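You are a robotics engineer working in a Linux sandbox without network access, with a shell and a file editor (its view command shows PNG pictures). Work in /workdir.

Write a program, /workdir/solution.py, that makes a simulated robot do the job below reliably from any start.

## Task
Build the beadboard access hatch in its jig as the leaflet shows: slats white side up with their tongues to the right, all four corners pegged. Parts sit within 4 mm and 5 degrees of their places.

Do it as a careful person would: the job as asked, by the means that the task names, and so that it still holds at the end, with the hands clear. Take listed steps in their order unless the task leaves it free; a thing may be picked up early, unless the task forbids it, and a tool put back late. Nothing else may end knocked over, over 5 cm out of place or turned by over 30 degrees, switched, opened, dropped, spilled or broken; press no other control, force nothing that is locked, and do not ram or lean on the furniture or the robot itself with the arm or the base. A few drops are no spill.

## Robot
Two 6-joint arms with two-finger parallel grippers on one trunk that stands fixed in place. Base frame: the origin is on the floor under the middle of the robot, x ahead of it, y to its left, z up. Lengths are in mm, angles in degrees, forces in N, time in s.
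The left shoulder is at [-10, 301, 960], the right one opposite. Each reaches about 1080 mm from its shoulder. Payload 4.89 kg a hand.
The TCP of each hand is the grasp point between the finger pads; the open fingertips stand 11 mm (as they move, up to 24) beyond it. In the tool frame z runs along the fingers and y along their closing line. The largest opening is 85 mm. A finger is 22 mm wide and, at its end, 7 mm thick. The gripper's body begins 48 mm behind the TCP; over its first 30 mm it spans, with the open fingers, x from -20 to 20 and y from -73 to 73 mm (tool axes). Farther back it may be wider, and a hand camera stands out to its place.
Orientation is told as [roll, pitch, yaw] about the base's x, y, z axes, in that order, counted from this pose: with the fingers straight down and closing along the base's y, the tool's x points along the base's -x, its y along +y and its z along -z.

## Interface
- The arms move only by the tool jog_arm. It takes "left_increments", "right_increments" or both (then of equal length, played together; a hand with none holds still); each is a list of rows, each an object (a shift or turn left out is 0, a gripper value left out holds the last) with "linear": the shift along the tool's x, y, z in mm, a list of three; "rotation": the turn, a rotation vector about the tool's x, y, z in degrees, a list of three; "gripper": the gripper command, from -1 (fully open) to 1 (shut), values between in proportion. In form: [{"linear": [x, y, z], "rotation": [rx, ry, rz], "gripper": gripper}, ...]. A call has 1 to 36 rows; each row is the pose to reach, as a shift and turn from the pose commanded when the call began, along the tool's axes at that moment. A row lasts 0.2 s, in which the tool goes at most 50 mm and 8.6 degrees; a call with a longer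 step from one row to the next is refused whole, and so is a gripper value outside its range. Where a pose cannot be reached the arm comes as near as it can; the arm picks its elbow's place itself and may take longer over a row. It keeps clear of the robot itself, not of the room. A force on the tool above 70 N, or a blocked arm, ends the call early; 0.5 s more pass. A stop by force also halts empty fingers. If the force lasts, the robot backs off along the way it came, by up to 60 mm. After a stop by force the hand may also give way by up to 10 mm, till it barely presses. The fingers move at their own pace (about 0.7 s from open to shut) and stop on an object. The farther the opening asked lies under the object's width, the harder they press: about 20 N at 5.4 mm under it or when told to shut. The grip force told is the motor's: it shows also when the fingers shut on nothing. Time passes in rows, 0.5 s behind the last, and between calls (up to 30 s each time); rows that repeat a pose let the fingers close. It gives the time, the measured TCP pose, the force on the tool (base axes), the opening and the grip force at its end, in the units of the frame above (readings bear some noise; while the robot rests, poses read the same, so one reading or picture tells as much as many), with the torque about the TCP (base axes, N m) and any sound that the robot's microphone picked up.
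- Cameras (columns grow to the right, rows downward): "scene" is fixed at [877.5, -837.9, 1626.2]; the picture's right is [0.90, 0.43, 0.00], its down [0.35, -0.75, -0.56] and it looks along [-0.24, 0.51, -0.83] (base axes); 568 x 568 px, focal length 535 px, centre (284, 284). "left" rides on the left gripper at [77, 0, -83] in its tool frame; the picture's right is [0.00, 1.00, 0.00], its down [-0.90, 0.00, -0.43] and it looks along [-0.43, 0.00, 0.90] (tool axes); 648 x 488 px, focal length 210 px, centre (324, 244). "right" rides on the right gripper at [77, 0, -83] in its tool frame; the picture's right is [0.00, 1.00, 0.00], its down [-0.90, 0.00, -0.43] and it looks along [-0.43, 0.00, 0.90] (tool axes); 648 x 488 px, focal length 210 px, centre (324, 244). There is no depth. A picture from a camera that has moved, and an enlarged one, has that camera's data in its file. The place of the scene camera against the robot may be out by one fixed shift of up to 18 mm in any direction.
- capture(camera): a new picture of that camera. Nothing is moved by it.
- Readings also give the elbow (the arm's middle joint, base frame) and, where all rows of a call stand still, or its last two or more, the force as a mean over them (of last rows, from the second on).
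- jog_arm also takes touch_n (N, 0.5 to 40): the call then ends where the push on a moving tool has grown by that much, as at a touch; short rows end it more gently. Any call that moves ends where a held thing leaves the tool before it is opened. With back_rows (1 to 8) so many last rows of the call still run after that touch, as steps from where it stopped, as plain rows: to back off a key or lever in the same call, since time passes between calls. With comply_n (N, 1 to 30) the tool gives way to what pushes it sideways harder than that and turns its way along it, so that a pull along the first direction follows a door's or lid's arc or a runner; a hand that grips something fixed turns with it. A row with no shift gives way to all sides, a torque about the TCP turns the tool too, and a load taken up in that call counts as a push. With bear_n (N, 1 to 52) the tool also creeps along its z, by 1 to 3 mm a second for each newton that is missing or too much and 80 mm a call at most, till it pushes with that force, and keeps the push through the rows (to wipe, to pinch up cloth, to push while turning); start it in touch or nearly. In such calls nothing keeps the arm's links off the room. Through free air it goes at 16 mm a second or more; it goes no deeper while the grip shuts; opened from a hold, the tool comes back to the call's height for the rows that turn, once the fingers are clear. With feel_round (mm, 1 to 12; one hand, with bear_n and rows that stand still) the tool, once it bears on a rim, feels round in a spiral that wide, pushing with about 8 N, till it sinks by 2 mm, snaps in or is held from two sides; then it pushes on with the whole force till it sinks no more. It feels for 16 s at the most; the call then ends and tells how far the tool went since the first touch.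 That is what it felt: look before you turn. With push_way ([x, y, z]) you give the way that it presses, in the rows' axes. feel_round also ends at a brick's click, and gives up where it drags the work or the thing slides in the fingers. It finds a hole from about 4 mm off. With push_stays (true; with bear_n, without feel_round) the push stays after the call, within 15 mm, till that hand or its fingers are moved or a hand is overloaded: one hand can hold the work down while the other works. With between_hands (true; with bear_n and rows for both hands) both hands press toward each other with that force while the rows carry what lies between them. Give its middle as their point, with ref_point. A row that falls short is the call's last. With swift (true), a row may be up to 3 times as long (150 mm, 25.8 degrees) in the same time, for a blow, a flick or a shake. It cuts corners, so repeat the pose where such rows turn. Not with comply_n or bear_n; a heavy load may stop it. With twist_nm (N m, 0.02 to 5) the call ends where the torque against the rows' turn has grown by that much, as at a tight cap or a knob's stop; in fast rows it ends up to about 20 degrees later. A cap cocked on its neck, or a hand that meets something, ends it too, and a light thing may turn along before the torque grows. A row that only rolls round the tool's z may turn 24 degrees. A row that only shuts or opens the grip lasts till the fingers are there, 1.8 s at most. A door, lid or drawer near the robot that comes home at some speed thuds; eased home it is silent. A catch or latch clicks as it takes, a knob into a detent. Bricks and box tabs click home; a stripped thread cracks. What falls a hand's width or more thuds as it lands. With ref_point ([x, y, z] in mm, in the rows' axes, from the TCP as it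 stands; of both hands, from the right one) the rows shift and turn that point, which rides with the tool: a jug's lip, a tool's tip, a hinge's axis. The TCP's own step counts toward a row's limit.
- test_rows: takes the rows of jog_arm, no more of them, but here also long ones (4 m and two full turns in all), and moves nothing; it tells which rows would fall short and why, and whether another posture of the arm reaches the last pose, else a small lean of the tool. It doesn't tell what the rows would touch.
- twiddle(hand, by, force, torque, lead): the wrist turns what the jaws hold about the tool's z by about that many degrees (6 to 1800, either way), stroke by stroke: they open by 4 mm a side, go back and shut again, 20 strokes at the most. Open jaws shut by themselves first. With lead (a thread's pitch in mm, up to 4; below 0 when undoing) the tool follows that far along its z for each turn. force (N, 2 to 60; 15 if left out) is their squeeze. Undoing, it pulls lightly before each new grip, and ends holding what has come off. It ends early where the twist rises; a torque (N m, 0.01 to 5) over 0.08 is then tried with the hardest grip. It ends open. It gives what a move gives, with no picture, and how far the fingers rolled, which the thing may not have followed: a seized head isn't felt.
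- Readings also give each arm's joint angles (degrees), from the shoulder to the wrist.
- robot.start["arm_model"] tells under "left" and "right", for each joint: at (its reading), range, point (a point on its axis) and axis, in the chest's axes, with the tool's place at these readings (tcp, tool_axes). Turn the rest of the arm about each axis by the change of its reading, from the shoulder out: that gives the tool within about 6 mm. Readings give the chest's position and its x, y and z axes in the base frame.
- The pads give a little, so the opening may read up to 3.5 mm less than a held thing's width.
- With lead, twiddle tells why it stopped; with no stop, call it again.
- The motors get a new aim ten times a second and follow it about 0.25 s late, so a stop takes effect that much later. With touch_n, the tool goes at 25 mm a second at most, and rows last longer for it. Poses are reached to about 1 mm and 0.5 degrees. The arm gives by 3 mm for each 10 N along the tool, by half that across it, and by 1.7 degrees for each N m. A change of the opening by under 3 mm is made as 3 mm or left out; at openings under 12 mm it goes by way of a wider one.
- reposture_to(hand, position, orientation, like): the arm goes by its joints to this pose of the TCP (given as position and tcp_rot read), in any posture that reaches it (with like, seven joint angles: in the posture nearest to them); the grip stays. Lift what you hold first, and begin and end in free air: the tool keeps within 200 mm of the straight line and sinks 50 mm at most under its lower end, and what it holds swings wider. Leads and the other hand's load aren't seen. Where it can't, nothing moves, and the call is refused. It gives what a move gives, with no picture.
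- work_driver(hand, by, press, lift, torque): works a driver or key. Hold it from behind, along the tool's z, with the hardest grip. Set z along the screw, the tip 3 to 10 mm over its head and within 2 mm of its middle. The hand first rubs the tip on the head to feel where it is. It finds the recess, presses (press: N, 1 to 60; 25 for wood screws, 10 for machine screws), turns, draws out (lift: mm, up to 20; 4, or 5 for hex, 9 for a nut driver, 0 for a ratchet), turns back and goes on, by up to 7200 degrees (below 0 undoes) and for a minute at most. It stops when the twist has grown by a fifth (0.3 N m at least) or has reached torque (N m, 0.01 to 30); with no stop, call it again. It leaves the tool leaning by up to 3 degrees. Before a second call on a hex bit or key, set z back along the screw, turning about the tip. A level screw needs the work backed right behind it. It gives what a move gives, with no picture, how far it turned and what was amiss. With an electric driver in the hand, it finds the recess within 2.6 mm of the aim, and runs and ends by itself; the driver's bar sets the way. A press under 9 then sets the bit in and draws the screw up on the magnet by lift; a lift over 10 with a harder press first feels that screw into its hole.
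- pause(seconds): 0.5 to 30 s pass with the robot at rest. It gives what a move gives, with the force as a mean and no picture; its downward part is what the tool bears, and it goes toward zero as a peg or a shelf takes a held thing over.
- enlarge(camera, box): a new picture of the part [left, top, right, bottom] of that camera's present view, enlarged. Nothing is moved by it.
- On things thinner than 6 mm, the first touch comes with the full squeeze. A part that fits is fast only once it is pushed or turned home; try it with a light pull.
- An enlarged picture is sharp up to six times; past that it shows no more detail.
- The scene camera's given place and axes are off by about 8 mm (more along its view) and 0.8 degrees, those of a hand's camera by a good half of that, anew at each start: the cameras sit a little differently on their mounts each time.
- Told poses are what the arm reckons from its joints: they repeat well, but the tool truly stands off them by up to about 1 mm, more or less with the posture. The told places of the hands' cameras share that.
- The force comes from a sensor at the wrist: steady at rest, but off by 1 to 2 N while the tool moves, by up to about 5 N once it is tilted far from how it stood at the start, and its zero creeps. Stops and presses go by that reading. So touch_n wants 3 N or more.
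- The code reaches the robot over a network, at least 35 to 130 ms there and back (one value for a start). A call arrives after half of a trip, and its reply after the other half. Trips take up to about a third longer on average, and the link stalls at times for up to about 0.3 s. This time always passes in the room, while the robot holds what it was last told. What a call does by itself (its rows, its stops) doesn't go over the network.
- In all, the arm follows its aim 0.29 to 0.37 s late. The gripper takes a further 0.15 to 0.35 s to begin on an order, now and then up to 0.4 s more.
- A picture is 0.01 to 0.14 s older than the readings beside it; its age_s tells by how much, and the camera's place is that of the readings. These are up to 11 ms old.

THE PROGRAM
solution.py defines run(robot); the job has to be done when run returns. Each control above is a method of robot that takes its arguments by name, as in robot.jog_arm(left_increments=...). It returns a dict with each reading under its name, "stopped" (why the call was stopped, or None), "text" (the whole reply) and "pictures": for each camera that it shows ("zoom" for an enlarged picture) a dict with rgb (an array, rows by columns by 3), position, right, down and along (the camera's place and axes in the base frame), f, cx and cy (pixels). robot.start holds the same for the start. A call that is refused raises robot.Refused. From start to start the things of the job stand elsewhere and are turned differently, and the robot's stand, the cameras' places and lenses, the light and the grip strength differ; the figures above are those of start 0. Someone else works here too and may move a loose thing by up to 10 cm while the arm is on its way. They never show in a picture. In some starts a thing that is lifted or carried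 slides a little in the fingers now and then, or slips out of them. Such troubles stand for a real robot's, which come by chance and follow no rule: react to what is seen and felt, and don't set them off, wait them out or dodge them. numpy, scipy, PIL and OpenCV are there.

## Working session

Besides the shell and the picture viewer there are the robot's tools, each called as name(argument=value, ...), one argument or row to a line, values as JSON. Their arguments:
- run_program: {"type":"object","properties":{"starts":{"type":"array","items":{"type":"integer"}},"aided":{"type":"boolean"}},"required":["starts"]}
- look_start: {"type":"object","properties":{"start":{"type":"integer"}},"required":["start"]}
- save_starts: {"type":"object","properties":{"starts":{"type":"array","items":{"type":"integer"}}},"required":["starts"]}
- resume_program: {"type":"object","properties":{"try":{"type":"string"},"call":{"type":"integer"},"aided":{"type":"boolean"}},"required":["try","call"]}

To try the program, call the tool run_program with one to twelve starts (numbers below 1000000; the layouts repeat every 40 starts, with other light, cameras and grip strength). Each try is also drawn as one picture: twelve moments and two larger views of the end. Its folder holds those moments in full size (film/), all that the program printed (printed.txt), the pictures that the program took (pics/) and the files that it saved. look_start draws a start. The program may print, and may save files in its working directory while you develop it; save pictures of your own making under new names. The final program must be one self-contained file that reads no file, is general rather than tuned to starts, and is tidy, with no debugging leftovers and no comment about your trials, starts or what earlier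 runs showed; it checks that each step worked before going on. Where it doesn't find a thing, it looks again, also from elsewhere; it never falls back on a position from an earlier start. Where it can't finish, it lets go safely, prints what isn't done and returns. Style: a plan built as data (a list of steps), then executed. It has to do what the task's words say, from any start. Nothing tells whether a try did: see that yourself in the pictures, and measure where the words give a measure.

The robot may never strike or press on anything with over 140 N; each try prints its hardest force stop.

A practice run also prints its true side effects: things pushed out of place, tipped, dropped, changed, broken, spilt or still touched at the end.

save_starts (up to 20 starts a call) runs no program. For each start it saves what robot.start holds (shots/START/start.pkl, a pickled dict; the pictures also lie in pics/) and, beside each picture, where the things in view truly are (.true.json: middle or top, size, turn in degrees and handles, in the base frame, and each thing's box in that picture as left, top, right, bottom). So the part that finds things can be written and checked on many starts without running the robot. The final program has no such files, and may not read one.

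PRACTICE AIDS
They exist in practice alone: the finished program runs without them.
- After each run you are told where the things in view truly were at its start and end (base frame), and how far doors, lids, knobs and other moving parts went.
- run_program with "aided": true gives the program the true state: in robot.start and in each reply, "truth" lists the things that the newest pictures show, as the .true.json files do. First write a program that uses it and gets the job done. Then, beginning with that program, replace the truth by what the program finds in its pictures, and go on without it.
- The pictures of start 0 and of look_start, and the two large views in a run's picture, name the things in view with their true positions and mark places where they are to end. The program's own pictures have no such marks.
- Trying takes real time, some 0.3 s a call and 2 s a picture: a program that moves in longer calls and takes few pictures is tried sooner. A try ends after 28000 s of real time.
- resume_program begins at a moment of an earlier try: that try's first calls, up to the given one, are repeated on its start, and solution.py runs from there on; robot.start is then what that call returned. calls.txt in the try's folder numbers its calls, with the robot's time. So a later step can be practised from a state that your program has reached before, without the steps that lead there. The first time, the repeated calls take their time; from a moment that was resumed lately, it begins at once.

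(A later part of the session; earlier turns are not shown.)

```bash
cd /workdir; wc -l src/*.py; ls runs | tail -20
```

```text
   73 src/a_geometry.py
  147 src/b_arm.py
  256 src/c_view.py
  302 src/d_things.py
  117 src/e_grips.py
  265 src/f_hand.py
  492 src/g_job.py
 1652 total
017_start120
017_start122
017_start123
017_start124
017_start126
017_start127
017_start129
017_start131
017_start132
017_start134
017_start135
017_start136
018_start18
018_start19
018_start20
018_start22
018_start23
018_start24
018_start26
018_start28
```

```bash
cd /workdir; cat src/a_geometry.py src/b_arm.py src/c_view.py
```

```text
# ---------------------------------------------------------------- geometry
# A pose is a 4 x 4 matrix; lengths are in mm and angles in degrees.

FINGERS_DOWN = np.diag([-1.0, 1.0, -1.0, 1.0])


def shift(x=0.0, y=0.0, z=0.0):
    T = np.eye(4)
    T[:3, 3] = x, y, z
    return T


def turn(x=0.0, y=0.0, z=0.0):
    """The pose turned by a rotation vector."""
    T = np.eye(4)
    T[:3, :3] = cv2.Rodrigues(np.radians([x, y, z]).astype(float))[0]
    return T


def nudge(six):
    return shift(*six[:3]) @ turn(*six[3:])


def inverse(T):
    return np.linalg.inv(T)


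def apply(T, points):
    return np.asarray(points, float) @ T[:3, :3].T + T[:3, 3]


def rotation_of(T):
    return Rotation.from_matrix(T[:3, :3]).as_rotvec(degrees=True)


def apart(A, B):
    """Distance and angle between two poses."""
    D = inverse(A) @ B
    return np.linalg.norm(D[:3, 3]), np.linalg.norm(rotation_of(D))


def heading(T):
    return np.degrees(np.arctan2(T[1, 0] - T[0, 1], T[0, 0] + T[1, 1]))


def slope(T):
    return np.degrees(np.arccos(min(1.0, abs(T[2, 2]))))


def roll(T):
    """How far a pose is turned about its own x axis out of level."""
    return np.degrees(np.arctan2(T[2, 1], T[2, 2]))


def levelled(T):
    return shift(*T[:3, 3]) @ turn(z=heading(T))


def raised(T, height):
    return shift(z=height) @ T


def at_height(T, z):
    return raised(T, z - T[2, 3])


def hand_at(x, y, z, yaw=0.0, lean=0.0):
    """A tool pose; at yaw 0 the camera is on the -x side, and a positive lean lifts it."""
    return shift(x, y, z) @ turn(z=yaw) @ turn(y=lean) @ FINGERS_DOWN


def box_corners(x, y, z):
    return np.array([[a, b, c] for a in x for b in y for c in z], float)
# ---------------------------------------------------------------- the arm

class Trouble(Exception):
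    """A step did not work out."""


class Crowded(Trouble):
    """The fingers found no room beside a thing."""


def tip_length(gap):
    """How far the fingertips stand beyond the TCP at this opening."""
    return np.interp(gap, [0, 15, 30, 47, 55, 65, 85], [24.1, 24.5, 23.7, 21.7, 20.3, 17.9, 11.2])


class Arm:
    """One arm. Its poses and forces are told in `frame`, which is at first the base frame."""

    def __init__(self, robot, side):
        self.robot, self.side = robot, side
        self.model = robot.start["arm_model"][side]
        self.frame = np.eye(4)
        self.chest = shift(*robot.start["chest position"])
        self.chest[:3, :3] = np.transpose(robot.start["chest axes"])
        self.read(robot.start)
        self.aim, self.readings = self.pose, 1

    def work_in(self, frame):
        """Goes over to another frame, given in the present one."""
        self.frame = self.frame @ frame
        self.chest, self.pose, self.aim = (inverse(frame) @ T for T in (self.chest, self.pose, self.aim))

    def read(self, reply):
        side = self.side
        pose = shift(*reply[side + "_position"])
        pose[:3, :3] = Rotation.from_euler("xyz", reply[side + "_tcp_rot"], degrees=True).as_matrix()
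        self.pose = inverse(self.frame) @ pose @ FINGERS_DOWN
        self.force = (reply.get(side + "_mean force") or reply[side + "_wrist_force"]) @ self.frame[:3, :3]
        self.moment = reply[side + "_moment"] @ self.frame[:3, :3]
        self.gap, self.squeeze = reply[side + "_finger_gap"], reply[side + "_finger_force"]
        self.stopped = reply["stopped"]

    def forward(self, joints):
        """The tool's pose at these joint angles, and its Jacobian."""
        T, lines = self.chest, []
        for angle, point, axis in zip(joints - self.model["at"], self.model["point"], self.model["axis"]):
            lines.append((apply(T, point), T[:3, :3] @ axis))
            T = T @ shift(*point) @ turn(*np.multiply(axis, angle)) @ shift(*np.negative(point))
        tool = shift(*self.model["tcp"])
        tool[:3, :3] = np.transpose(self.model["tool_axes"])
        T = T @ tool
        points, axes = np.array(lines).transpose(1, 0, 2)
        return T, np.hstack([np.radians(np.cross(axes, T[:3, 3] - points)), axes]).T

    def reaches(self, target):
        """Whether the arm gets there with a bent elbow and its joints well within their ranges."""
        joints = np.array(self.model["at"], float)
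        for _ in range(40):
            T, J = self.forward(joints)
            miss = np.r_[target[:3, 3] - T[:3, 3], rotation_of(target @ inverse(T))]
            if np.abs(miss).max() < 0.3:
                break
            step = np.linalg.solve(J.T @ J + 0.002 * np.eye(len(joints)), J.T @ miss)
            joints += step * min(1.0, 25 / np.abs(step).max())
            joints[3] = max(joints[3], 8.0)
        else:
            return False
        joints[-1] = (joints[-1] + 180) % 360 - 180
        low, high = np.transpose(self.model["range"])
        inside = (joints > low + 6) & (joints < high - 6) | (low == high)
        return bool(inside.all() and joints[3] > 16 and 30 < joints[5] < 150)

    def yaw_of(self, T):
        """The tool's yaw, counted so that the wrist does not pass its end stop."""
        x, y = T[:2, 3] - apply(self.chest, self.model["point"][0])[:2]
        middle = np.degrees(np.arctan2(y, x) - np.arcsin(min(1.0, 134 / np.hypot(x, y))))
        return (heading(T @ FINGERS_DOWN) - middle + 180) % 360 - 180 + middle

    def between(self, A, B, pace):
        """Poses on the straight way from A to B, at most `pace` mm and 8 degrees apart."""
        yaws = self.yaw_of(A), self.yaw_of(B)
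        leans = [turn(z=-yaw) @ shift(*-T[:3, 3]) @ T for yaw, T in zip(yaws, (A, B))]
        lean = rotation_of(inverse(leans[0]) @ leans[1])
        way = B[:3, 3] - A[:3, 3]
        count = int(max(np.linalg.norm(way) / pace, (abs(yaws[1] - yaws[0]) + np.linalg.norm(lean)) / 8)) + 1
        return [shift(*A[:3, 3] + s * way) @ turn(z=yaws[0] + s * (yaws[1] - yaws[0])) @ leans[0] @ turn(*s * lean)
                for s in np.arange(1, count + 1) / count]

    def jog(self, poses, gap=None, **options):
        """One call through these poses; tells whether it ran to its end.

        Rows count from the commanded pose, which the readings show only roughly, so it is tracked as `aim`.
        """
        rows = []
        for T in poses:
            step = inverse(self.aim) @ T
            rows.append({"linear": step[:3, 3].tolist(), "rotation": rotation_of(step).tolist()})
            if gap is not None:
                rows[-1]["gripper"] = float(np.clip(1 - gap / 42.5, -1, 1))
        self.read(self.robot.jog_arm(**{self.side + "_increments": rows}, **options))
        start, self.aim = self.aim, poses[-1]
        if self.stopped and "touch_n" in options:
            way = (self.aim - start)[:3, 3]
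            self.aim = shift(*way * (way @ (self.pose - self.aim)[:3, 3]) / (way @ way + 1e-9)) @ self.aim
            self.readings = min(self.readings, 2)
        distance, angle = apart(self.pose, self.aim)
        astray = distance > 1.5 or angle > 0.9 if self.stopped else distance > 8 or angle > 4
        if astray or "bear_n" in options or self.stopped and "touch_n" not in options:
            self.aim, self.readings = self.pose, 1
        return not self.stopped

    def move(self, *targets, pace=45.0, gap=None, **options):
        """Goes straight from target to target; tells whether it arrived without a stop."""
        poses = [self.aim]
        for target in targets:
            poses += self.between(poses[-1], target, pace)
        poses = poses[1:] + poses[-1:]
        while len(poses) > 36:
            if not self.jog(poses[:30], gap, **options):
                return False
            poses = poses[30:]
        return self.jog(poses, gap, **options)

    def fly(self, *targets, **options):
        """A move through free air, after which the reading also corrects the tracked aim."""
        if not self.move(*targets, **options):
            raise Trouble("the hand was stopped on its way: " + str(self.stopped))
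        self.readings = min(self.readings + 1, 6)
        miss = inverse(self.aim) @ self.pose
        self.aim = self.aim @ nudge(np.r_[miss[:3, 3], rotation_of(miss)] / self.readings)

    def touches(self, target, force=4.0, pace=2.0):
        """Goes slowly and straight toward the target; tells whether it met something first."""
        return not self.move(target, pace=pace, touch_n=force)

    def line_up(self, target, exact=(1,), free=(1, 0, 0), offsets=(0.0, 0.8, -0.8, 1.6)):
        """Goes to the target. As the arm moves in small jumps, it tries places along the `free` way
        till the `exact` coordinates are right."""
        for offset in offsets:
            self.fly(shift(*np.multiply(free, offset)) @ target)
            if np.linalg.norm((self.pose - target)[exact, 3]) < 0.4 * len(exact) ** 0.7:
                break
        if np.linalg.norm((self.pose - target)[exact, 3]) > 4:
            raise Trouble("the arm does not reach the place")

    def open_to(self, gap):
        self.jog([self.aim] * 3, gap)
# ---------------------------------------------------------------- pictures

BRIGHT = np.array([1.0, 1.0, 1.0]) / 3
BLUE = np.array([-1.0, 0.0, 1.0])
RED = np.array([1.5, -2.0, 0.0])
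GAMMA = 2.2
CAMERA_ON_TOOL = np.array([77.0, 0.0, -83.0])


class View:
    """A picture of the hand's camera, with the camera's pose and what the fingers hide."""

    def __init__(self, picture, tool, gap, frame=np.eye(4), mount=np.eye(4)):
        self.rgb = np.asarray(picture["rgb"], np.float32)
        self.light = self.rgb ** GAMMA
        self.f, self.centre = picture["f"], np.array([picture["cx"], picture["cy"]])
        self.told = shift(*apply(tool, CAMERA_ON_TOOL))
        self.told[:3, :3] = frame[:3, :3].T @ np.transpose([picture["right"], picture["down"], picture["along"]])
        self.tool, self.camera = tool, self.told @ mount
        self.clear = np.ones(self.rgb.shape[:2], np.float32)
        self.clear[[0, -1], :] = self.clear[:, [0, -1]] = 0
        tip, half = tip_length(gap), gap / 2
        for side in (-1, 1):
            pad = box_corners((-12, 12.5), (side * (half - 1), side * (half + 10)), (tip - 40, tip + 1))
            knuckle = box_corners((-14, 15), (side * (half - 1), side * (half + 27)), (tip - 50, tip - 33))
            root = box_corners((-20, 21), (side * 3, side * 76), (-68, -62))
            self.hide(apply(tool, pad))
            self.hide(apply(tool, np.vstack([knuckle, root])))
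        self.hide(apply(tool, box_corners((-20, 20), (-76, 76), (-68, -50))))

    def hide(self, corners):
        hull = cv2.convexHull(np.round(self.project(corners)).clip(-9999, 9999).astype(np.int32))
        cv2.fillConvexPoly(self.clear, hull, 0.0)

    def without(self, boxes):
        """The same view with what these boxes cover left out."""
        view = copy.copy(self)
        view.clear = self.clear.copy()
        for corners in boxes:
            view.hide(corners)
        return view

    def project(self, points, camera=None):
        camera = self.camera if camera is None else camera
        q = (np.asarray(points, float) - camera[:3, 3]) @ camera[:3, :3]
        return q[..., :2] / np.maximum(q[..., 2:], 1e-3) * self.f + self.centre

    def on_level(self, pixel, z):
        """Where the ray of a pixel meets the height z."""
        ray = self.camera[:3, :3] @ np.r_[(np.asarray(pixel) - self.centre) / self.f, 1.0]
        return self.camera[:3, 3] + ray * (z - self.camera[2, 3]) / min(ray[2], -0.05)

    def read(self, layer, pixels):
        grid = (pixels - 0.5).clip(-9, 9999).astype(np.float32)
        grid = grid.reshape(-1, pixels.shape[-2], 2)
        values = cv2.remap(layer, grid[..., 0], grid[..., 1], cv2.INTER_LINEAR)
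        return values.reshape(pixels.shape[:-1] + layer.shape[2:])

    def colours(self, points):
        """The colours at these points, and which of them are in sight."""
        pixels = self.project(points)
        return self.read(self.rgb, pixels), self.read(self.clear, pixels) > 0.99


class Outline:
    """Points along a thing's edges, each with the colour that drops across it outward."""

    def __init__(self):
        self.rows = []

    def line(self, a, b, profile, colour=BRIGHT, spacing=4.0):
        """An edge with the thing on its left; the outermost (offset, z) of the profile is what shows."""
        a, b = np.array(a, float), np.array(b, float)
        length = np.linalg.norm(b - a)
        along = (b - a) / length
        out = np.array([along[1], -along[0]])
        profile = (list(profile) * 3)[:3]
        for s in np.linspace(2.5, length - 2.5, max(2, int(length / spacing))):
            choices = [[*a + along * s + out * offset, z] for offset, z in profile]
            self.rows.append((choices, [*along, 0], [*out, 0], colour, False))
        return self

    def polygon(self, corners, profile, colour=BRIGHT, spacing=4.0):
        for a, b in zip(corners, corners[1:] + corners[:1]):
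            self.line(a, b, profile, colour, spacing)
        return self

    def hole(self, centre, radius, colour=BRIGHT, count=16):
        for angle in np.linspace(0, 2 * np.pi, count, endpoint=False):
            out = -np.array([np.cos(angle), np.sin(angle), 0])
            self.rows.append(([centre - radius * out] * 3, [-out[1], out[0], 0], out, colour, True))
        return self

    def done(self):
        self.choices, self.along, self.out, self.colour, self.small = (np.array(c) for c in zip(*self.rows))
        return self

    def facing(self, view, pose, reach):
        """The edge points as the view has them: place on the thing, outward direction in the picture, colour."""
        pixels = view.project(apply(pose, self.choices))
        along = view.project(apply(pose, self.choices[:, 0] + self.along)) - pixels[:, 0]
        out = view.project(apply(pose, self.choices[:, 0] + self.out)) - pixels[:, 0]
        normal = along[:, ::-1] * [1, -1] / (np.linalg.norm(along, axis=1, keepdims=True) + 1e-9)
        normal *= np.sign((normal * out).sum(1, keepdims=True))
        outermost = np.einsum("nkc,nc->nk", pixels, normal).argmax(1)
        use = ~self.small | (reach <= 3.0)
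        return self.choices[np.arange(len(normal)), outermost][use], normal[use], self.colour[use]


class Silhouette:
    """The outer edge of a thing made of convex bodies, each given by its corners; it serves as an Outline."""

    def __init__(self, bodies, colour, count, margin=0.0):
        self.bodies, self.colour = bodies, colour
        self.count, self.margin = count, margin  # points on each body; their least distance from another, as a share

    def hulls(self, view, pose):
        for points in self.bodies:
            pixels = view.project(apply(pose, points)).astype(np.float32)
            order = cv2.convexHull(pixels, returnPoints=False)[:, 0]
            yield points[order], pixels[order]

    def facing(self, view, pose, reach):
        hulls, places, normals = list(self.hulls(view, pose)), [], []
        for points, pixels in hulls:
            sides = np.roll(pixels, -1, 0) - pixels
            lengths = np.linalg.norm(sides, axis=1) + 1e-6
            way = np.r_[0, np.cumsum(lengths)]
            at = np.linspace(0, way[-1], self.count, endpoint=False)
            k = np.searchsorted(way, at, "right") - 1
            part = ((at - way[k]) / lengths[k])[:, None]
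            others = [other for _, other in hulls if other is not pixels]
            free = [all(cv2.pointPolygonTest(other, pixel, True) < 0.01 - self.margin * way[-1] for other in others)
                    for pixel in (pixels[k] + part * sides[k]).tolist()]
            places.append((points[k] + part * (np.roll(points, -1, 0) - points)[k])[free])
            normals.append((sides[k, ::-1] * [1, -1] / lengths[k, None])[free])
        places = np.vstack(places)
        return places, np.vstack(normals), np.tile(self.colour, (len(places), 1))


def edges_near(view, outline, pose, reach):
    """Looks across the outline for its edges, up to `reach` mm either way.

    Gives the points on the thing, the directions, the pixels found, the strengths and the pixels per mm.
    """
    points, normal, colour = outline.facing(view, pose, reach)
    scale = view.f / max(40.0, (inverse(view.camera) @ pose)[2, 3])
    span = int(2 * max(1.5, reach * scale))
    width = min(max(2, span // 2), 8)
    span += width + 1
    offsets = np.arange(-span, span + 1) / 2
    pixels = view.project(apply(pose, points))
    across = pixels[:, None] + offsets[None, :, None] * normal[:, None]
    clear = sliding_window_view(view.read(view.clear, across), 2 * width + 1, axis=1).min(2) > 0.99
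    seen = clear[:, np.abs(offsets[width:-width]) <= 1].all(1)
    points, normal, colour, pixels, across, clear = (a[seen] for a in (points, normal, colour, pixels, across, clear))
    if not len(points):
        return points, normal, pixels, np.zeros(0), scale
    beside = normal[:, None, ::-1] * [1, -1]
    linear = reach <= 3 and colour.min() > 0  # in linear light, blur does not move a bright thing's edge
    colours = sum(view.read(view.light if linear else view.rgb, across + s * beside) for s in (-1, 0, 1)) / 3
    if linear:
        colours /= GAMMA * (colours.mean((1, 2), keepdims=True) + 200) ** (1 - 1 / GAMMA)
    levels = np.einsum("nkc,nc->nk", colours, colour)
    kernel = np.sign(np.arange(width, -width - 1, -1)) / width
    drop = sliding_window_view(levels, len(kernel), axis=1) @ kernel * clear
    offsets = offsets[width:-width]
    best = (drop * np.exp(-0.5 * (offsets / offsets[-1]) ** 2)).argmax(1).clip(1, len(offsets) - 2)
    rows = np.arange(len(best))
    before, peak, after = (drop[rows, best + k] for k in (-1, 0, 1))
    fine = ((before - after) / np.minimum(before - 2 * peak + after, -1e-6) / 4).clip(-0.5, 0.5)
    return points, normal, pixels + (offsets[best] + fine)[:, None] * normal, peak, scale


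def fit(outline, views, place, spread, reaches, mount=None):
    """Fits numbers, each expected within its `spread` of zero, so that the outline lies on the pictures' edges.

    `place` makes the thing's pose from the numbers and `mount` the camera's seat, if that is sought too.
    Gives the numbers and the share of the edge points in sight that lie on an edge.
    """
    spread = np.array(spread, float)
    numbers, support = np.zeros(len(spread)), 0.0
    for reach in reaches:
        found = [edges_near(view, outline, place(numbers), reach) for view in views]
        strengths = np.concatenate([f[3] for f in found])
        if len(strengths) < 12:
            return numbers, 0.0
        usual = max(8.0, np.percentile(strengths, 70))
        weights = (strengths / (0.5 * usual)).clip(0, 1)

        def misses(values):
            pose, parts = place(values), []
            for view, (points, normal, pixels, _, _) in zip(views, found):
                camera = view.told @ mount(values) if mount else None
                parts.append(((view.project(apply(pose, points), camera) - pixels) * normal).sum(1))
            return np.concatenate(parts)

        tolerance = max(0.3, 0.2 * reach * found[0][4])
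        for widen in (3.0, 1.5, 1.0, 1.0):
            miss = misses(numbers)
            J = np.transpose([(misses(numbers + step) - miss) / 0.01 for step in 0.01 * np.eye(len(spread))])
            trust = weights / (1 + (miss / (widen * tolerance)) ** 2) ** 2 / (3 * tolerance) ** 2
            numbers -= np.linalg.solve(J.T @ (J * trust[:, None]) + np.diag(spread ** -2),
                                       J.T @ (trust * miss) + numbers / spread ** 2)
        if mount:
            for view in views:
                view.camera = view.told @ mount(numbers)
        near = np.abs(misses(numbers)) < max(0.7, 0.6 * found[0][4])
        support = np.mean(near & (strengths > max(5.0, 0.2 * usual)))
    return numbers, support


def refine(outline, views, pose, spread, reaches):
    """The pose with which the outline fits the pictures best, and how well it does."""
    numbers, support = fit(outline, views, lambda six: pose @ nudge(six), np.maximum(spread, 1e-3), reaches)
    return pose @ nudge(numbers), support


def best_places(view, layer, z, pattern, yaws, allowed, apart_by, count):
    """Slides and turns a pattern over one layer of a picture, laid out on the level z; gives the best poses.

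    The pattern makes a score from `mean(xs, ys)`, the layer's mean over a rectangle in the thing's frame.
    """
    height = view.camera[2, 3] - z
    cell, middle = max(1.5, height / 130), view.on_level(view.centre - [0, 0.25 * view.f], z)
    steps = np.arange(-1.5 * height, 1.5 * height, cell)
    grid = np.dstack([*np.meshgrid(steps, steps), np.zeros((len(steps),) * 2)])
    layer = np.dstack([layer * view.clear, view.clear]).astype(np.float32)
    peaks = []
    for yaw in yaws:
        points = apply(shift(*middle) @ turn(z=yaw), grid)
        flat = view.read(layer, view.project(points))

        def mean(xs, ys):
            size = [max(1, round((b - a) / cell)) for a, b in (xs, ys)]
            moved = np.float32([[1, 0, -np.mean(xs) / cell], [0, 1, -np.mean(ys) / cell]])
            sums = cv2.warpAffine(cv2.blur(flat, size), moved, flat.shape[1::-1])
            return np.where(sums[..., 1] > 0.25, sums[..., 0] / (sums[..., 1] + 1e-6), np.nan)

        score = np.nan_to_num(pattern(mean)) * allowed(points[..., 0], points[..., 1])
        score = score.astype(np.float32)
        tops = (score > 0) & (score == cv2.dilate(score, np.ones((11, 11))))
        peaks += [(value, yaw, point) for value, point in zip(score[tops], points[tops])]
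    poses = []
    for _, yaw, point in sorted(peaks, key=lambda peak: -peak[0])[:40 * len(yaws)]:
        if len(poses) < count and not any((np.abs(apply(inverse(T), point)[:2]) < apart_by).all() for T in poses):
            poses.append(shift(*point) @ turn(z=yaw))
    return poses


def anywhere(x, y):
    return np.ones(np.shape(x), bool)


def within(x, y, xs, ys):
    return (x > xs[0]) & (x < xs[1]) & (y > ys[0]) & (y < ys[1])
```

```bash
cd /workdir; cat src/d_things.py src/e_grips.py
```

```text
# ---------------------------------------------------------------- the things
# The jig's frame: the origin is on its floor at the middle of the left fence's inner face;
# x is the leaflet's right, y runs toward the leaflet.

BENCH, BATTEN_TOP, PLATE_TOP, FENCE_TOP, HATCH_TOP = -12.0, -2.0, 7.0, 10.0, 24.0
FENCE_Y, FENCE_END, PLATE_X, PLATE_Y, BASE_END, BASE_Y = 110.5, 197.0, (46.3, 204.0), 63.7, 295.0, 128.0


def jig_outline():
    def chamfered(top):
        return [(0, top - 1), (-1, top), (0, 1)]

    outline = Outline()
    left, right = PLATE_X
    outline.polygon([(left, -PLATE_Y), (right, -PLATE_Y), (right, PLATE_Y), (left, PLATE_Y)], chamfered(PLATE_TOP), BLUE)
    for a, b in (((0, 8 - FENCE_Y), (0, FENCE_Y - 8)), ((FENCE_END, -FENCE_Y), (8, -FENCE_Y)),
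                 ((8, FENCE_Y), (FENCE_END, FENCE_Y))):
        outline.line(a, b, chamfered(FENCE_TOP), BLUE)
    for a, b in ((2 - BASE_Y, -FENCE_Y), (FENCE_Y, BASE_Y - 2)):
        outline.line((FENCE_END, a), (FENCE_END, b), chamfered(FENCE_TOP), BLUE, 2.0)
    rim = [(FENCE_END + 8, -BASE_Y), (BASE_END, -BASE_Y), (BASE_END, BASE_Y), (FENCE_END + 8, BASE_Y)]
    for a, b in zip(rim, rim[1:]):
        outline.line(a, b, [(0, -1), (-1, 0), (0, -11)], -BLUE)
    for centre in box_corners((-9.6, 185.0), (-119.0, 119.0), (10.3,)):
        outline.hole(centre, 3.35, BLUE)
    return outline.done()


JIG = jig_outline()


class Shape:
    """A kind of board. Its frame: the origin under its middle, x along it, the groove or tongue at -y."""

    def __init__(self, name, size, outline, marks, clear_mark, grip_height, bodies=()):
        self.name, self.size, self.outline = name, size, outline.done()
        self.silhouette = Silhouette(bodies, BRIGHT, 110) if bodies else None  # for when its sides are bright, too
        self.marks, self.clear_mark = np.array(marks, float), clear_mark
        self.grip_height = grip_height

    def box(self, pose, margin=0.0):
        x, y, z = self.size
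        return apply(pose, box_corners((-x / 2 - margin, x / 2 + margin), (-y / 2 - margin, y / 2 + margin),
                                       (0, z + margin)))

    def middle(self, pose):
        return apply(pose, (0, 0, self.size[2] / 2))

    def rolled(self, pose, angle):
        """The pose turned about the board's long axis."""
        return pose @ shift(z=self.size[2] / 2) @ turn(x=angle) @ shift(z=-self.size[2] / 2)

    def marked(self, view, pose, slack=0.0):
        """How much darker the thing's holes or bead lines, sought within `slack`, are than the places opposite."""
        contrasts = [0.0]
        for aside in np.arange(-slack, slack + 0.1, 0.5):
            (dark, seen), (light, also) = (view.colours(apply(pose @ shift(y=aside), self.marks[:, k])) for k in (0, 1))
            if (seen & also).any():
                contrasts.append(1 - dark[seen & also].sum() / light[seen & also].sum())
        return max(contrasts)

    def brightness(self, view, pose, xs, ys, share=50):
        """A percentile of the brightness at a grid of places level with the thing's top; nan if none is in sight."""
        colours, seen = view.colours(apply(pose, box_corners(xs, ys, self.size[2:])))
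        return np.percentile(colours[seen].mean(1), share) if seen.any() else np.nan

    def beside(self, view, pose):
        """The brightness beyond each of the two long edges."""
        xs = np.linspace(-0.35, 0.35, 12) * self.size[0]
        return [self.brightness(view, pose, xs, (28 * side, 33 * side)) for side in (-1, 1)]

    def shows(self, view, pose, support):
        """Whether a fit is to be believed. Where part of the outline is missing, marks and a bright face make up for it."""
        half = self.size[0] / 2
        face = self.brightness(view, pose, np.linspace(-0.7, 0.7, 12) * half, (-4, 4, 12), 15)
        ends = [self.brightness(view, pose, (end * (half + 7), end * (half + 12)), range(-15, 16, 6)) for end in (-1, 1)]
        marks = min(self.marked(view, pose, 2.0) / self.clear_mark, 1.0)
        log("    shows", self.name, support, float(marks), float(face / np.fmin(*self.beside(view, pose))), float(face / np.fmax(*ends)))
        stands_out = face > 1.45 * np.fmin(*self.beside(view, pose)) and (marks == 1 or face > 1.15 * np.fmax(*ends))
        return support + marks / 10 > 0.9 or support + marks / 4 > 0.85 and stands_out


def stile_shape():
    outline = Outline().polygon([(-110, -22.5), (110, -22.5), (110, 22.5), (-110, 22.5)], [(0, 24)])
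    holes = [(x, -9.5, 24) for x in (-91.5, 91.5)]
    for hole in holes:
        outline.hole(np.array(hole), 4.2)
    bodies = [box_corners((-110, 110), (-22.5, 22.5), (0, 24))]
    return Shape("stile", (220, 45, 24), outline, [(hole, np.add(hole, (0, 19, 0))) for hole in holes], 0.45, 13.0, bodies)


def rail_shape():
    body, tenon = [(0, 24)], [(0, 17)]
    outline = Outline().line((-80, -22.5), (80, -22.5), body).line((80, 22.5), (-80, 22.5), body)
    outline.line((80, -14.5), (105, -14.5), tenon).line((105, 22.5), (80, 22.5), tenon)
    outline.line((-105, -14.5), (-80, -14.5), tenon).line((-80, 22.5), (-105, 22.5), tenon)
    tip = [(0, 16), (-1, 17)]
    outline.line((106, -14.5), (106, 22.5), tip, spacing=3.0).line((-106, 22.5), (-106, -14.5), tip, spacing=3.0)
    outline.line((80, -22.5), (80, -14.5), body).line((-80, -14.5), (-80, -22.5), body)
    holes = [(x, 4, 17) for x in (-93, 93)]
    for hole in holes:
        outline.hole(np.array(hole), 4.3)
    bodies = [box_corners((-80, 80), (-22.5, 22.5), (0, 24)), box_corners((-106, 106), (-14.5, 22.4), (7, 17))]
    return Shape("rail", (212, 45, 24), outline, [(hole, np.add(hole, (0, -12, 0))) for hole in holes], 0.45, 13.0, bodies)


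def slat_shape():
    end = [(0, 10)]
    outline = Outline().line((-72.5, -23.5), (72.5, -23.5), [(0, 6.3), (-5.8, 10)])
    outline.line((72.5, 23.5), (-72.5, 23.5), [(0, 9.2), (-0.8, 10)])
    outline.line((72.5, -17), (72.5, 23), end, spacing=2.0).line((-72.5, 23), (-72.5, -17), end, spacing=2.0)
    beads = [((x, -y, 10), (x, y, 10)) for x in range(-60, 61, 6) for y in (9.5, 15.5, 18.5)]
    return Shape("slat", (145, 47, 10), outline, beads, 0.1, 1.5)


def block_shape():
    outline = Outline().polygon([(-85, -15), (85, -15), (85, 15), (-85, 15)], [(0, 17)])
    screws = [((x, 0, 17), (x, 10, 17)) for x in (-76, 76)]
    return Shape("peg block", (170, 30, 17), outline, screws, 0.3, 0.0)


STILE, RAIL, SLAT, BLOCK = stile_shape(), rail_shape(), slat_shape(), block_shape()
HOLE = Outline().hole(np.zeros(3), 4.2, count=40).done()


def like(shape):
    """The shapes that this one could be taken for, itself among them."""
    return [STILE, RAIL] if shape in (STILE, RAIL) else [shape]


def rings(*sections):
    angles = np.linspace(0, 2 * np.pi, 32, endpoint=False)
    return np.array([[r * np.cos(a), r * np.sin(a), z] for r, z in sections for a in angles])


class Peg(Silhouette):
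    """A peg. Its frame: the origin in the middle of its head, z from the tip to the head."""
    name, tip, top = "peg", -26.0, 8.0
    head, shank = rings((7.5, -4), (7.5, 4), (5.5, top)), rings((4, -4), (4, tip + 1.5), (2.8, tip))

    def __init__(self):
        super().__init__((self.head, self.shank), RED, 36, 0.02)

    def box(self, pose, margin=0.0):
        side = (-7.5 - margin, 7.5 + margin)
        return apply(pose, box_corners(side, side, (self.tip - margin, self.top + margin)))

    def overlap(self, view, blob, pose):
        """How well the silhouette covers a patch of the picture, from 0 to 1."""
        drawn = np.zeros(blob.shape, np.uint8)
        for _, pixels in self.hulls(view, pose):
            cv2.fillConvexPoly(drawn, np.round(pixels - 0.5).clip(-9999, 9999).astype(np.int32), 1)
        drawn = (drawn > 0) & (view.clear > 0)
        return (drawn & blob).sum() / max(1, (drawn | blob).sum())


PEG = Peg()


# ---------------------------------------------------------------- finding things in a picture

def jig_in(view, z):
    """The jig's pose, told by its blue plate and fences with the brown floor between them."""
    def pattern(mean):
        blue = [mean((-70, 70), (-55, 55)), mean((-140, -126), (-120, 120)),
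                mean((-125, 70), (-126, -111)), mean((-125, 70), (111, 126))]
        floor = [mean((-118, -85), (-100, 100)), mean((-110, 70), (-104, -70)),
                 mean((-110, 70), (70, 104)), mean((90, 160), (-120, 120))]
        return np.mean(blue, 0) + np.min(blue, 0) - np.mean(floor, 0) - np.max(floor, 0)

    layer = (view.rgb @ BLUE / (view.rgb @ BRIGHT + 20)).clip(-0.4, 0.4)
    found = [refine(JIG, [view], pose @ shift(x=-125), (15, 15, 10, 0.5, 0.5, 4), (16, 10, 6, 4))
             for pose in best_places(view, layer, z, pattern, range(0, 360, 6), anywhere, (60, 60), 3)]
    pose, support = max(found, key=lambda f: f[1], default=(None, 0.0))
    return levelled(pose) if support > 0.55 else None


Reading = namedtuple("Reading", "shape pose support merit")


def read_board(view, shapes, rough, spread=(8, 5, 3, 3, 3, 5), reaches=(9, 5, 3, 2)):
    """Which of these shapes lies about there, and which way round; None if none does.

    A middling fit is begun anew from poses shifted, raised and tilted from it, as long as that betters it.
    """
    def read_from(start):
        found = []
        for shape, yaw in itertools.product(shapes, (0, 180)):
            for outline in filter(None, (shape.outline, shape.silhouette)):
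                if outline is shape.outline and slope(start) > 45:
                    continue
                pose, support = refine(outline, [view], start @ turn(z=yaw), spread, reaches)
                marks = shape.marked(view, pose, 2.0) / shape.clear_mark
                found.append((support + marks - yaw / 4000, Reading(shape, pose, support, support + min(marks, 1.0) / 4)))
                if support > 0.85:
                    break
        return max(found, key=lambda f: f[0])[1]

    best = read_from(rough)
    for _ in range(4):
        shape, pose, support, merit = best
        if not 0.15 < support < 0.9:
            break
        ray = (pose - view.camera)[:3, 3] / (view.camera - pose)[2, 3]
        starts = [start for way in (-1, 1) for start in (pose @ shift(x=14 * way), pose @ turn(y=9 * way),
                                                         shape.rolled(pose, 15 * way), shift(*10 * way * ray) @ pose)]
        if shape.silhouette:
            starts += [shape.rolled(shift(*-10 * ray) @ pose, angle) for angle in (-90, 90)]
        other = max(map(read_from, starts), key=lambda reading: reading.merit)
        if other.merit < merit + 0.04:
            break
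        best = other
    return best if best.shape.shows(view, best.pose, best.support) else None


def boards_in(searches, shapes, allowed):
    """Readings of the boards of these like-sized shapes at allowed places; a search is a view and a level."""
    half, side, height = np.multiply(shapes[0].size, (0.5, 0.5, 1))

    def pattern(mean):
        inner = (5 - side, side - 5)
        board = np.min([mean((a * half, b * half), inner) for a, b in ((-0.95, -0.5), (-0.5, 0.5), (0.5, 0.95))], 0)
        sides = [mean((-half, half), ys) for ys in ((-side - 11, -side - 2), (side + 2, side + 11))]
        ends = [mean(xs, inner) for xs in ((-half - 16, -half - 2), (half + 2, half + 16))]
        return board - (2 * np.max(sides, 0) + np.sum(sides, 0) + 2 * np.fmax(*ends)) / 6

    readings, found = [], []
    for rank, (view, level) in enumerate(searches):
        layer = view.rgb.min(2) if SLAT in shapes else view.rgb @ BRIGHT
        for rough in best_places(view, layer, level + height, pattern, range(0, 180, 4), allowed, (half, 28), 7):
            reading = read_board(view, shapes, raised(rough, -height))
            if reading:
                readings.append(reading._replace(merit=reading.merit - 0.05 * rank))
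    for reading in sorted(readings, key=lambda reading: -reading.merit):
        pixel = view.project(reading.pose[:3, 3])
        if allowed(*reading.pose[:2, 3]) and all(
                np.linalg.norm(view.on_level(pixel, other.pose[2, 3]) - other.pose[:3, 3]) > 25 for other in found):
            found.append(reading)
    return found


def taken_for(view, reading, shape, pose):
    """Whether a reading is but that of a known thing: its face covers no more of the picture than this does."""
    half = np.divide(reading.shape.size, 2)
    face = box_corners(np.linspace(-0.9, 0.9, 10) * half[0], np.linspace(-0.7, 0.7, 4) * half[1], reading.shape.size[2:])
    hull = cv2.convexHull(view.project(shape.box(pose, 1.0)).astype(np.float32))
    return np.mean([cv2.pointPolygonTest(hull, pixel, False) > 0
                    for pixel in view.project(apply(reading.pose, face)).tolist()]) > 0.7


def redness(colours):
    return np.log((colours[..., 0] + 8) / (colours[..., 1] + 8))


def floor_redness(views, jig):
    """How red the jig's brown floor looks in this light; the pegs are redder."""
    points = apply(jig, box_corners(range(215, 290, 10), range(-110, 111, 10), (0,)))
    return np.median(np.concatenate([redness(colours[seen]) for colours, seen in (v.colours(points) for v in views)]))


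def peg_patches(view, floor):
    """Patches of the pegs' colour and size, as (mask, middle pixel)."""
    red = redness(cv2.GaussianBlur(view.rgb, (0, 0), max(0.8, view.f / 500))) > floor + 0.07
    count, labels, stats, middles = cv2.connectedComponentsWithStats((red * view.clear).astype(np.uint8))
    patches = []
    for k in range(1, count):
        depth = apply(inverse(view.camera), view.on_level(middles[k], 5.0))[2]
        if 45 < stats[k, cv2.CC_STAT_AREA] * (depth / view.f) ** 2 < 900:
            patches.append((labels == k, middles[k] + 0.5))
    return patches


def meeting_point(views, pixels):
    """The point nearest to the rays of these pixels."""
    A, b = np.zeros((3, 3)), np.zeros(3)
    for view, pixel in zip(views, pixels):
        ray = view.on_level(pixel, 0.0) - view.camera[:3, 3]
        across = np.eye(3) - np.outer(ray, ray) / (ray @ ray)
        A, b = A + across, b + across @ view.camera[:3, 3]
    return np.linalg.solve(A, b)


def read_peg(views, near, floor):
    """The pose of the peg that these close views show near a point, or None."""
    patches = [min(peg_patches(view, floor), key=lambda p: np.linalg.norm(p[1] - view.project(near)), default=None)
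               for view in views]
    if any(patch is None for patch in patches):
        return None
    middle = meeting_point(views, [pixel for _, pixel in patches])

    def overlap(pose):
        return np.mean([PEG.overlap(view, mask, pose) for view, (mask, _) in zip(views, patches)])

    attitudes = [(0, 0), (0, 180), *((yaw, tilt) for tilt in (25, 55, 85, 120) for yaw in range(0, 360, 24))]
    guesses = [shift(*middle) @ turn(z=yaw) @ turn(y=tilt) @ shift(z=4) for yaw, tilt in attitudes]
    fits = [refine(PEG, views, guess, (5, 5, 5, 25, 25, 0), (5, 4, 3, 2, 1.2))[0]
            for guess in sorted(guesses, key=overlap)[-4:]]
    pose = max(fits, key=lambda pose: overlap(pose) - 0.05 * (pose[2, 2] < -0.5))
    log("  peg read", pose[:3, 3], "axis", pose[:3, 2], "overlap", overlap(pose))
    if overlap(pose) < 0.6:
        return None
    return shift(*pose[:3, 3]) if pose[2, 2] > np.cos(np.radians(18)) else pose
# ---------------------------------------------------------------- room for the hand

def hand_points(gap):
    """Points on the fingers, gripper, camera and wrist, in the tool's frame."""
    tip, half = tip_length(gap), gap / 2
    fingers = [box_corners(np.linspace(-11, 11, 5), side * np.array([half, half + 7.3 + 0.1 * up]), (tip - up,))
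               for side in (-1, 1) for up in (0, 4, 9, 16, 26)]
    knuckles = box_corners((-14, 0, 14), np.linspace(-half - 27, half + 27, 8), (tip - 38,))
    body = box_corners((-38, 0, 38), (-62, -30, 0, 30, 62), (-65, -110))
    camera = CAMERA_ON_TOOL + box_corners((-24, 0, 24), (-24, 0, 24), (-24, 12))
    wrist = box_corners((-60, 0, 60), (-60, 0, 60), (-190, -280))
    return np.vstack([*fingers, knuckles, body, camera, wrist])


def solid(xs, ys, zs, pose=np.eye(4)):
    """An obstacle: a box, as the pose of its middle and its half sizes."""
    return pose @ shift(*np.mean([xs, ys, zs], 1)), np.diff([xs, ys, zs])[:, 0] / 2


def solid_of(shape, pose):
    corners = shape.box(np.eye(4))
    return solid(*np.transpose([corners.min(0), corners.max(0)]), pose)


FIXTURES = [
    solid((-900, 900), (-900, 900), (-99, BENCH)),
    solid((-18, BASE_END), (-BASE_Y, BASE_Y), (-99, 0)),
    solid(PLATE_X, (-PLATE_Y, PLATE_Y), (-99, PLATE_TOP)),
    solid((-18, 0), (-BASE_Y, BASE_Y), (-99, FENCE_TOP)),
    solid((-18, FENCE_END), (-BASE_Y, -FENCE_Y), (-99, FENCE_TOP)),
    solid((-18, FENCE_END), (FENCE_Y, BASE_Y), (-99, FENCE_TOP)),
    solid((-260, 300), (0, 200), (0, 330), shift(0, 137, BENCH) @ turn(x=-33)),  # the leaflet
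]


def distance_to(obstacles, points):
    """The least distance between the obstacles and these points; below zero, one is inside."""
    least = np.inf
    for pose, half in obstacles:
        beyond = np.abs((points - pose[:3, 3]) @ pose[:3, :3]) - half
        least = min(least, (np.linalg.norm(beyond.clip(0), axis=1) + beyond.max(1).clip(None, 0)).min())
    return least


def clearance(tool, gap, obstacles):
    return distance_to(obstacles, apply(tool, hand_points(gap)))


Grip = namedtuple("Grip", "yaw along room")


def tool_on(shape, pose, grip):
    """The tool's pose for a grip on a board's long edges: the closing line level, the fingertips at its grip height."""
    _, width, height = shape.size
    low = height / 2 + width / 2 * abs(np.sin(np.radians(roll(pose))))
    middle = pose @ shift(z=height / 2) @ turn(x=-roll(pose))
    return middle @ hand_at(grip.along, 0, shape.grip_height - low + tip_length(width), grip.yaw)


def best_grip(shape, pose, yaw, obstacles):
    """The grip near a board's middle that leaves the fingers most room, with its merit."""
    def merit(grip):
        room = clearance(tool_on(shape, pose, grip), shape.size[1] + grip.room, obstacles)
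        return min(room, 3.0) + grip.room / 10 - abs(grip.along) / 30

    grips = [Grip(yaw, along, room) for along in (0, -15, 15, -30, 30) for room in (9, 5)]
    return max((merit(grip), grip) for grip in grips)


def head_grips(pose, slant):
    """Ways to hold a peg so that it can then be set upright into a hole, as (tool pose, width held, drawback).

    A `slant` below zero is the lean that the hand needs at that hole.
    """
    head, axis = pose[:3, 3], pose[:3, 2]
    tilt = np.degrees(np.arccos(axis[2]))
    if tilt == 0:
        return [(hand_at(*head, yaw, slant) @ shift(z=depth - tip_length(15)), 15, abs(yaw - 90) / 300 + (9 - depth) / 6)
                for yaw in range(-45, 181, 15) for depth in (9.0, 6.0, 3.0)]
    grips = []
    for (yaw, sign), lean in itertools.product(((0, 1), (180, -1)), range(-30, 56, 3)):
        yaw += np.degrees(np.arctan2(axis[1], axis[0]))
        angle = lean - sign * tilt
        for aside in (0.0, 3.0, 6.0) if -43 < angle < (slant or 43) else ():
            tool = hand_at(*head, yaw, lean) @ shift(np.sign(lean) * aside, 0, 3 + abs(angle) / 40 - tip_length(15))
            grips.append((tool, 15, abs(angle) / 40 + aside / 5 + abs(lean) / 100))
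    return grips


def rough_grips(pose):
    """Ways to hold a peg just to lay it down elsewhere, as (tool pose, width held, drawback)."""
    points = apply(pose, np.vstack([PEG.head, rings(*((4, z) for z in np.linspace(PEG.tip, -4, 12)))]))
    grips = []
    for yaw, aside, depth in itertools.product(range(-45, 135, 9), (0, -4, 4, -7, 7), (3.0, 5.5)):
        tool = hand_at(*pose[:3, 3], yaw) @ shift(aside, 0, depth - tip_length(15))
        x, y, z = apply(inverse(tool), points).T
        ys = y[(np.abs(x) < 11.5) & (z < tip_length(15) + 1)]
        skew = abs(tool[:3, 1] @ pose[:3, 2])
        drawback = 3 * skew * np.sqrt(1 - min(skew, 1) ** 2) + skew + abs(aside) / 7 + (5.5 - depth) / 5
        grips.append((tool @ shift(y=(ys.min() + ys.max()) / 2), np.ptp(ys), drawback))
    return grips


def roomiest(grips, obstacles):
    """Of these grips, the best that leaves the hand room: its tool pose, opening and clearance."""
    options = [(tool, width + room, clearance(tool, width + room, obstacles), drawback - room / 15)
               for tool, width, drawback in grips for room in (4, 7, 12)]
    return max(options, key=lambda o: min(o[2], 3.0) + 3 * min(o[2] - 1, 0) - o[3], default=(None, 0, -np.inf))[:3]


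def upright(held, tip, yaw):
    """The tool's pose, at this yaw, that holds the peg upright with its tip at a point."""
    axis = FINGERS_DOWN[:3, :3] @ held[:3, 2]
    righting = np.cross(axis, [0, 0, 1])
    righting *= np.degrees(np.arccos(axis[2].clip(-1, 1))) / (np.linalg.norm(righting) + 1e-9)
    tool = turn(z=yaw) @ turn(*righting) @ FINGERS_DOWN
    return shift(*tip - apply(tool @ held, [0, 0, PEG.tip])) @ tool
```

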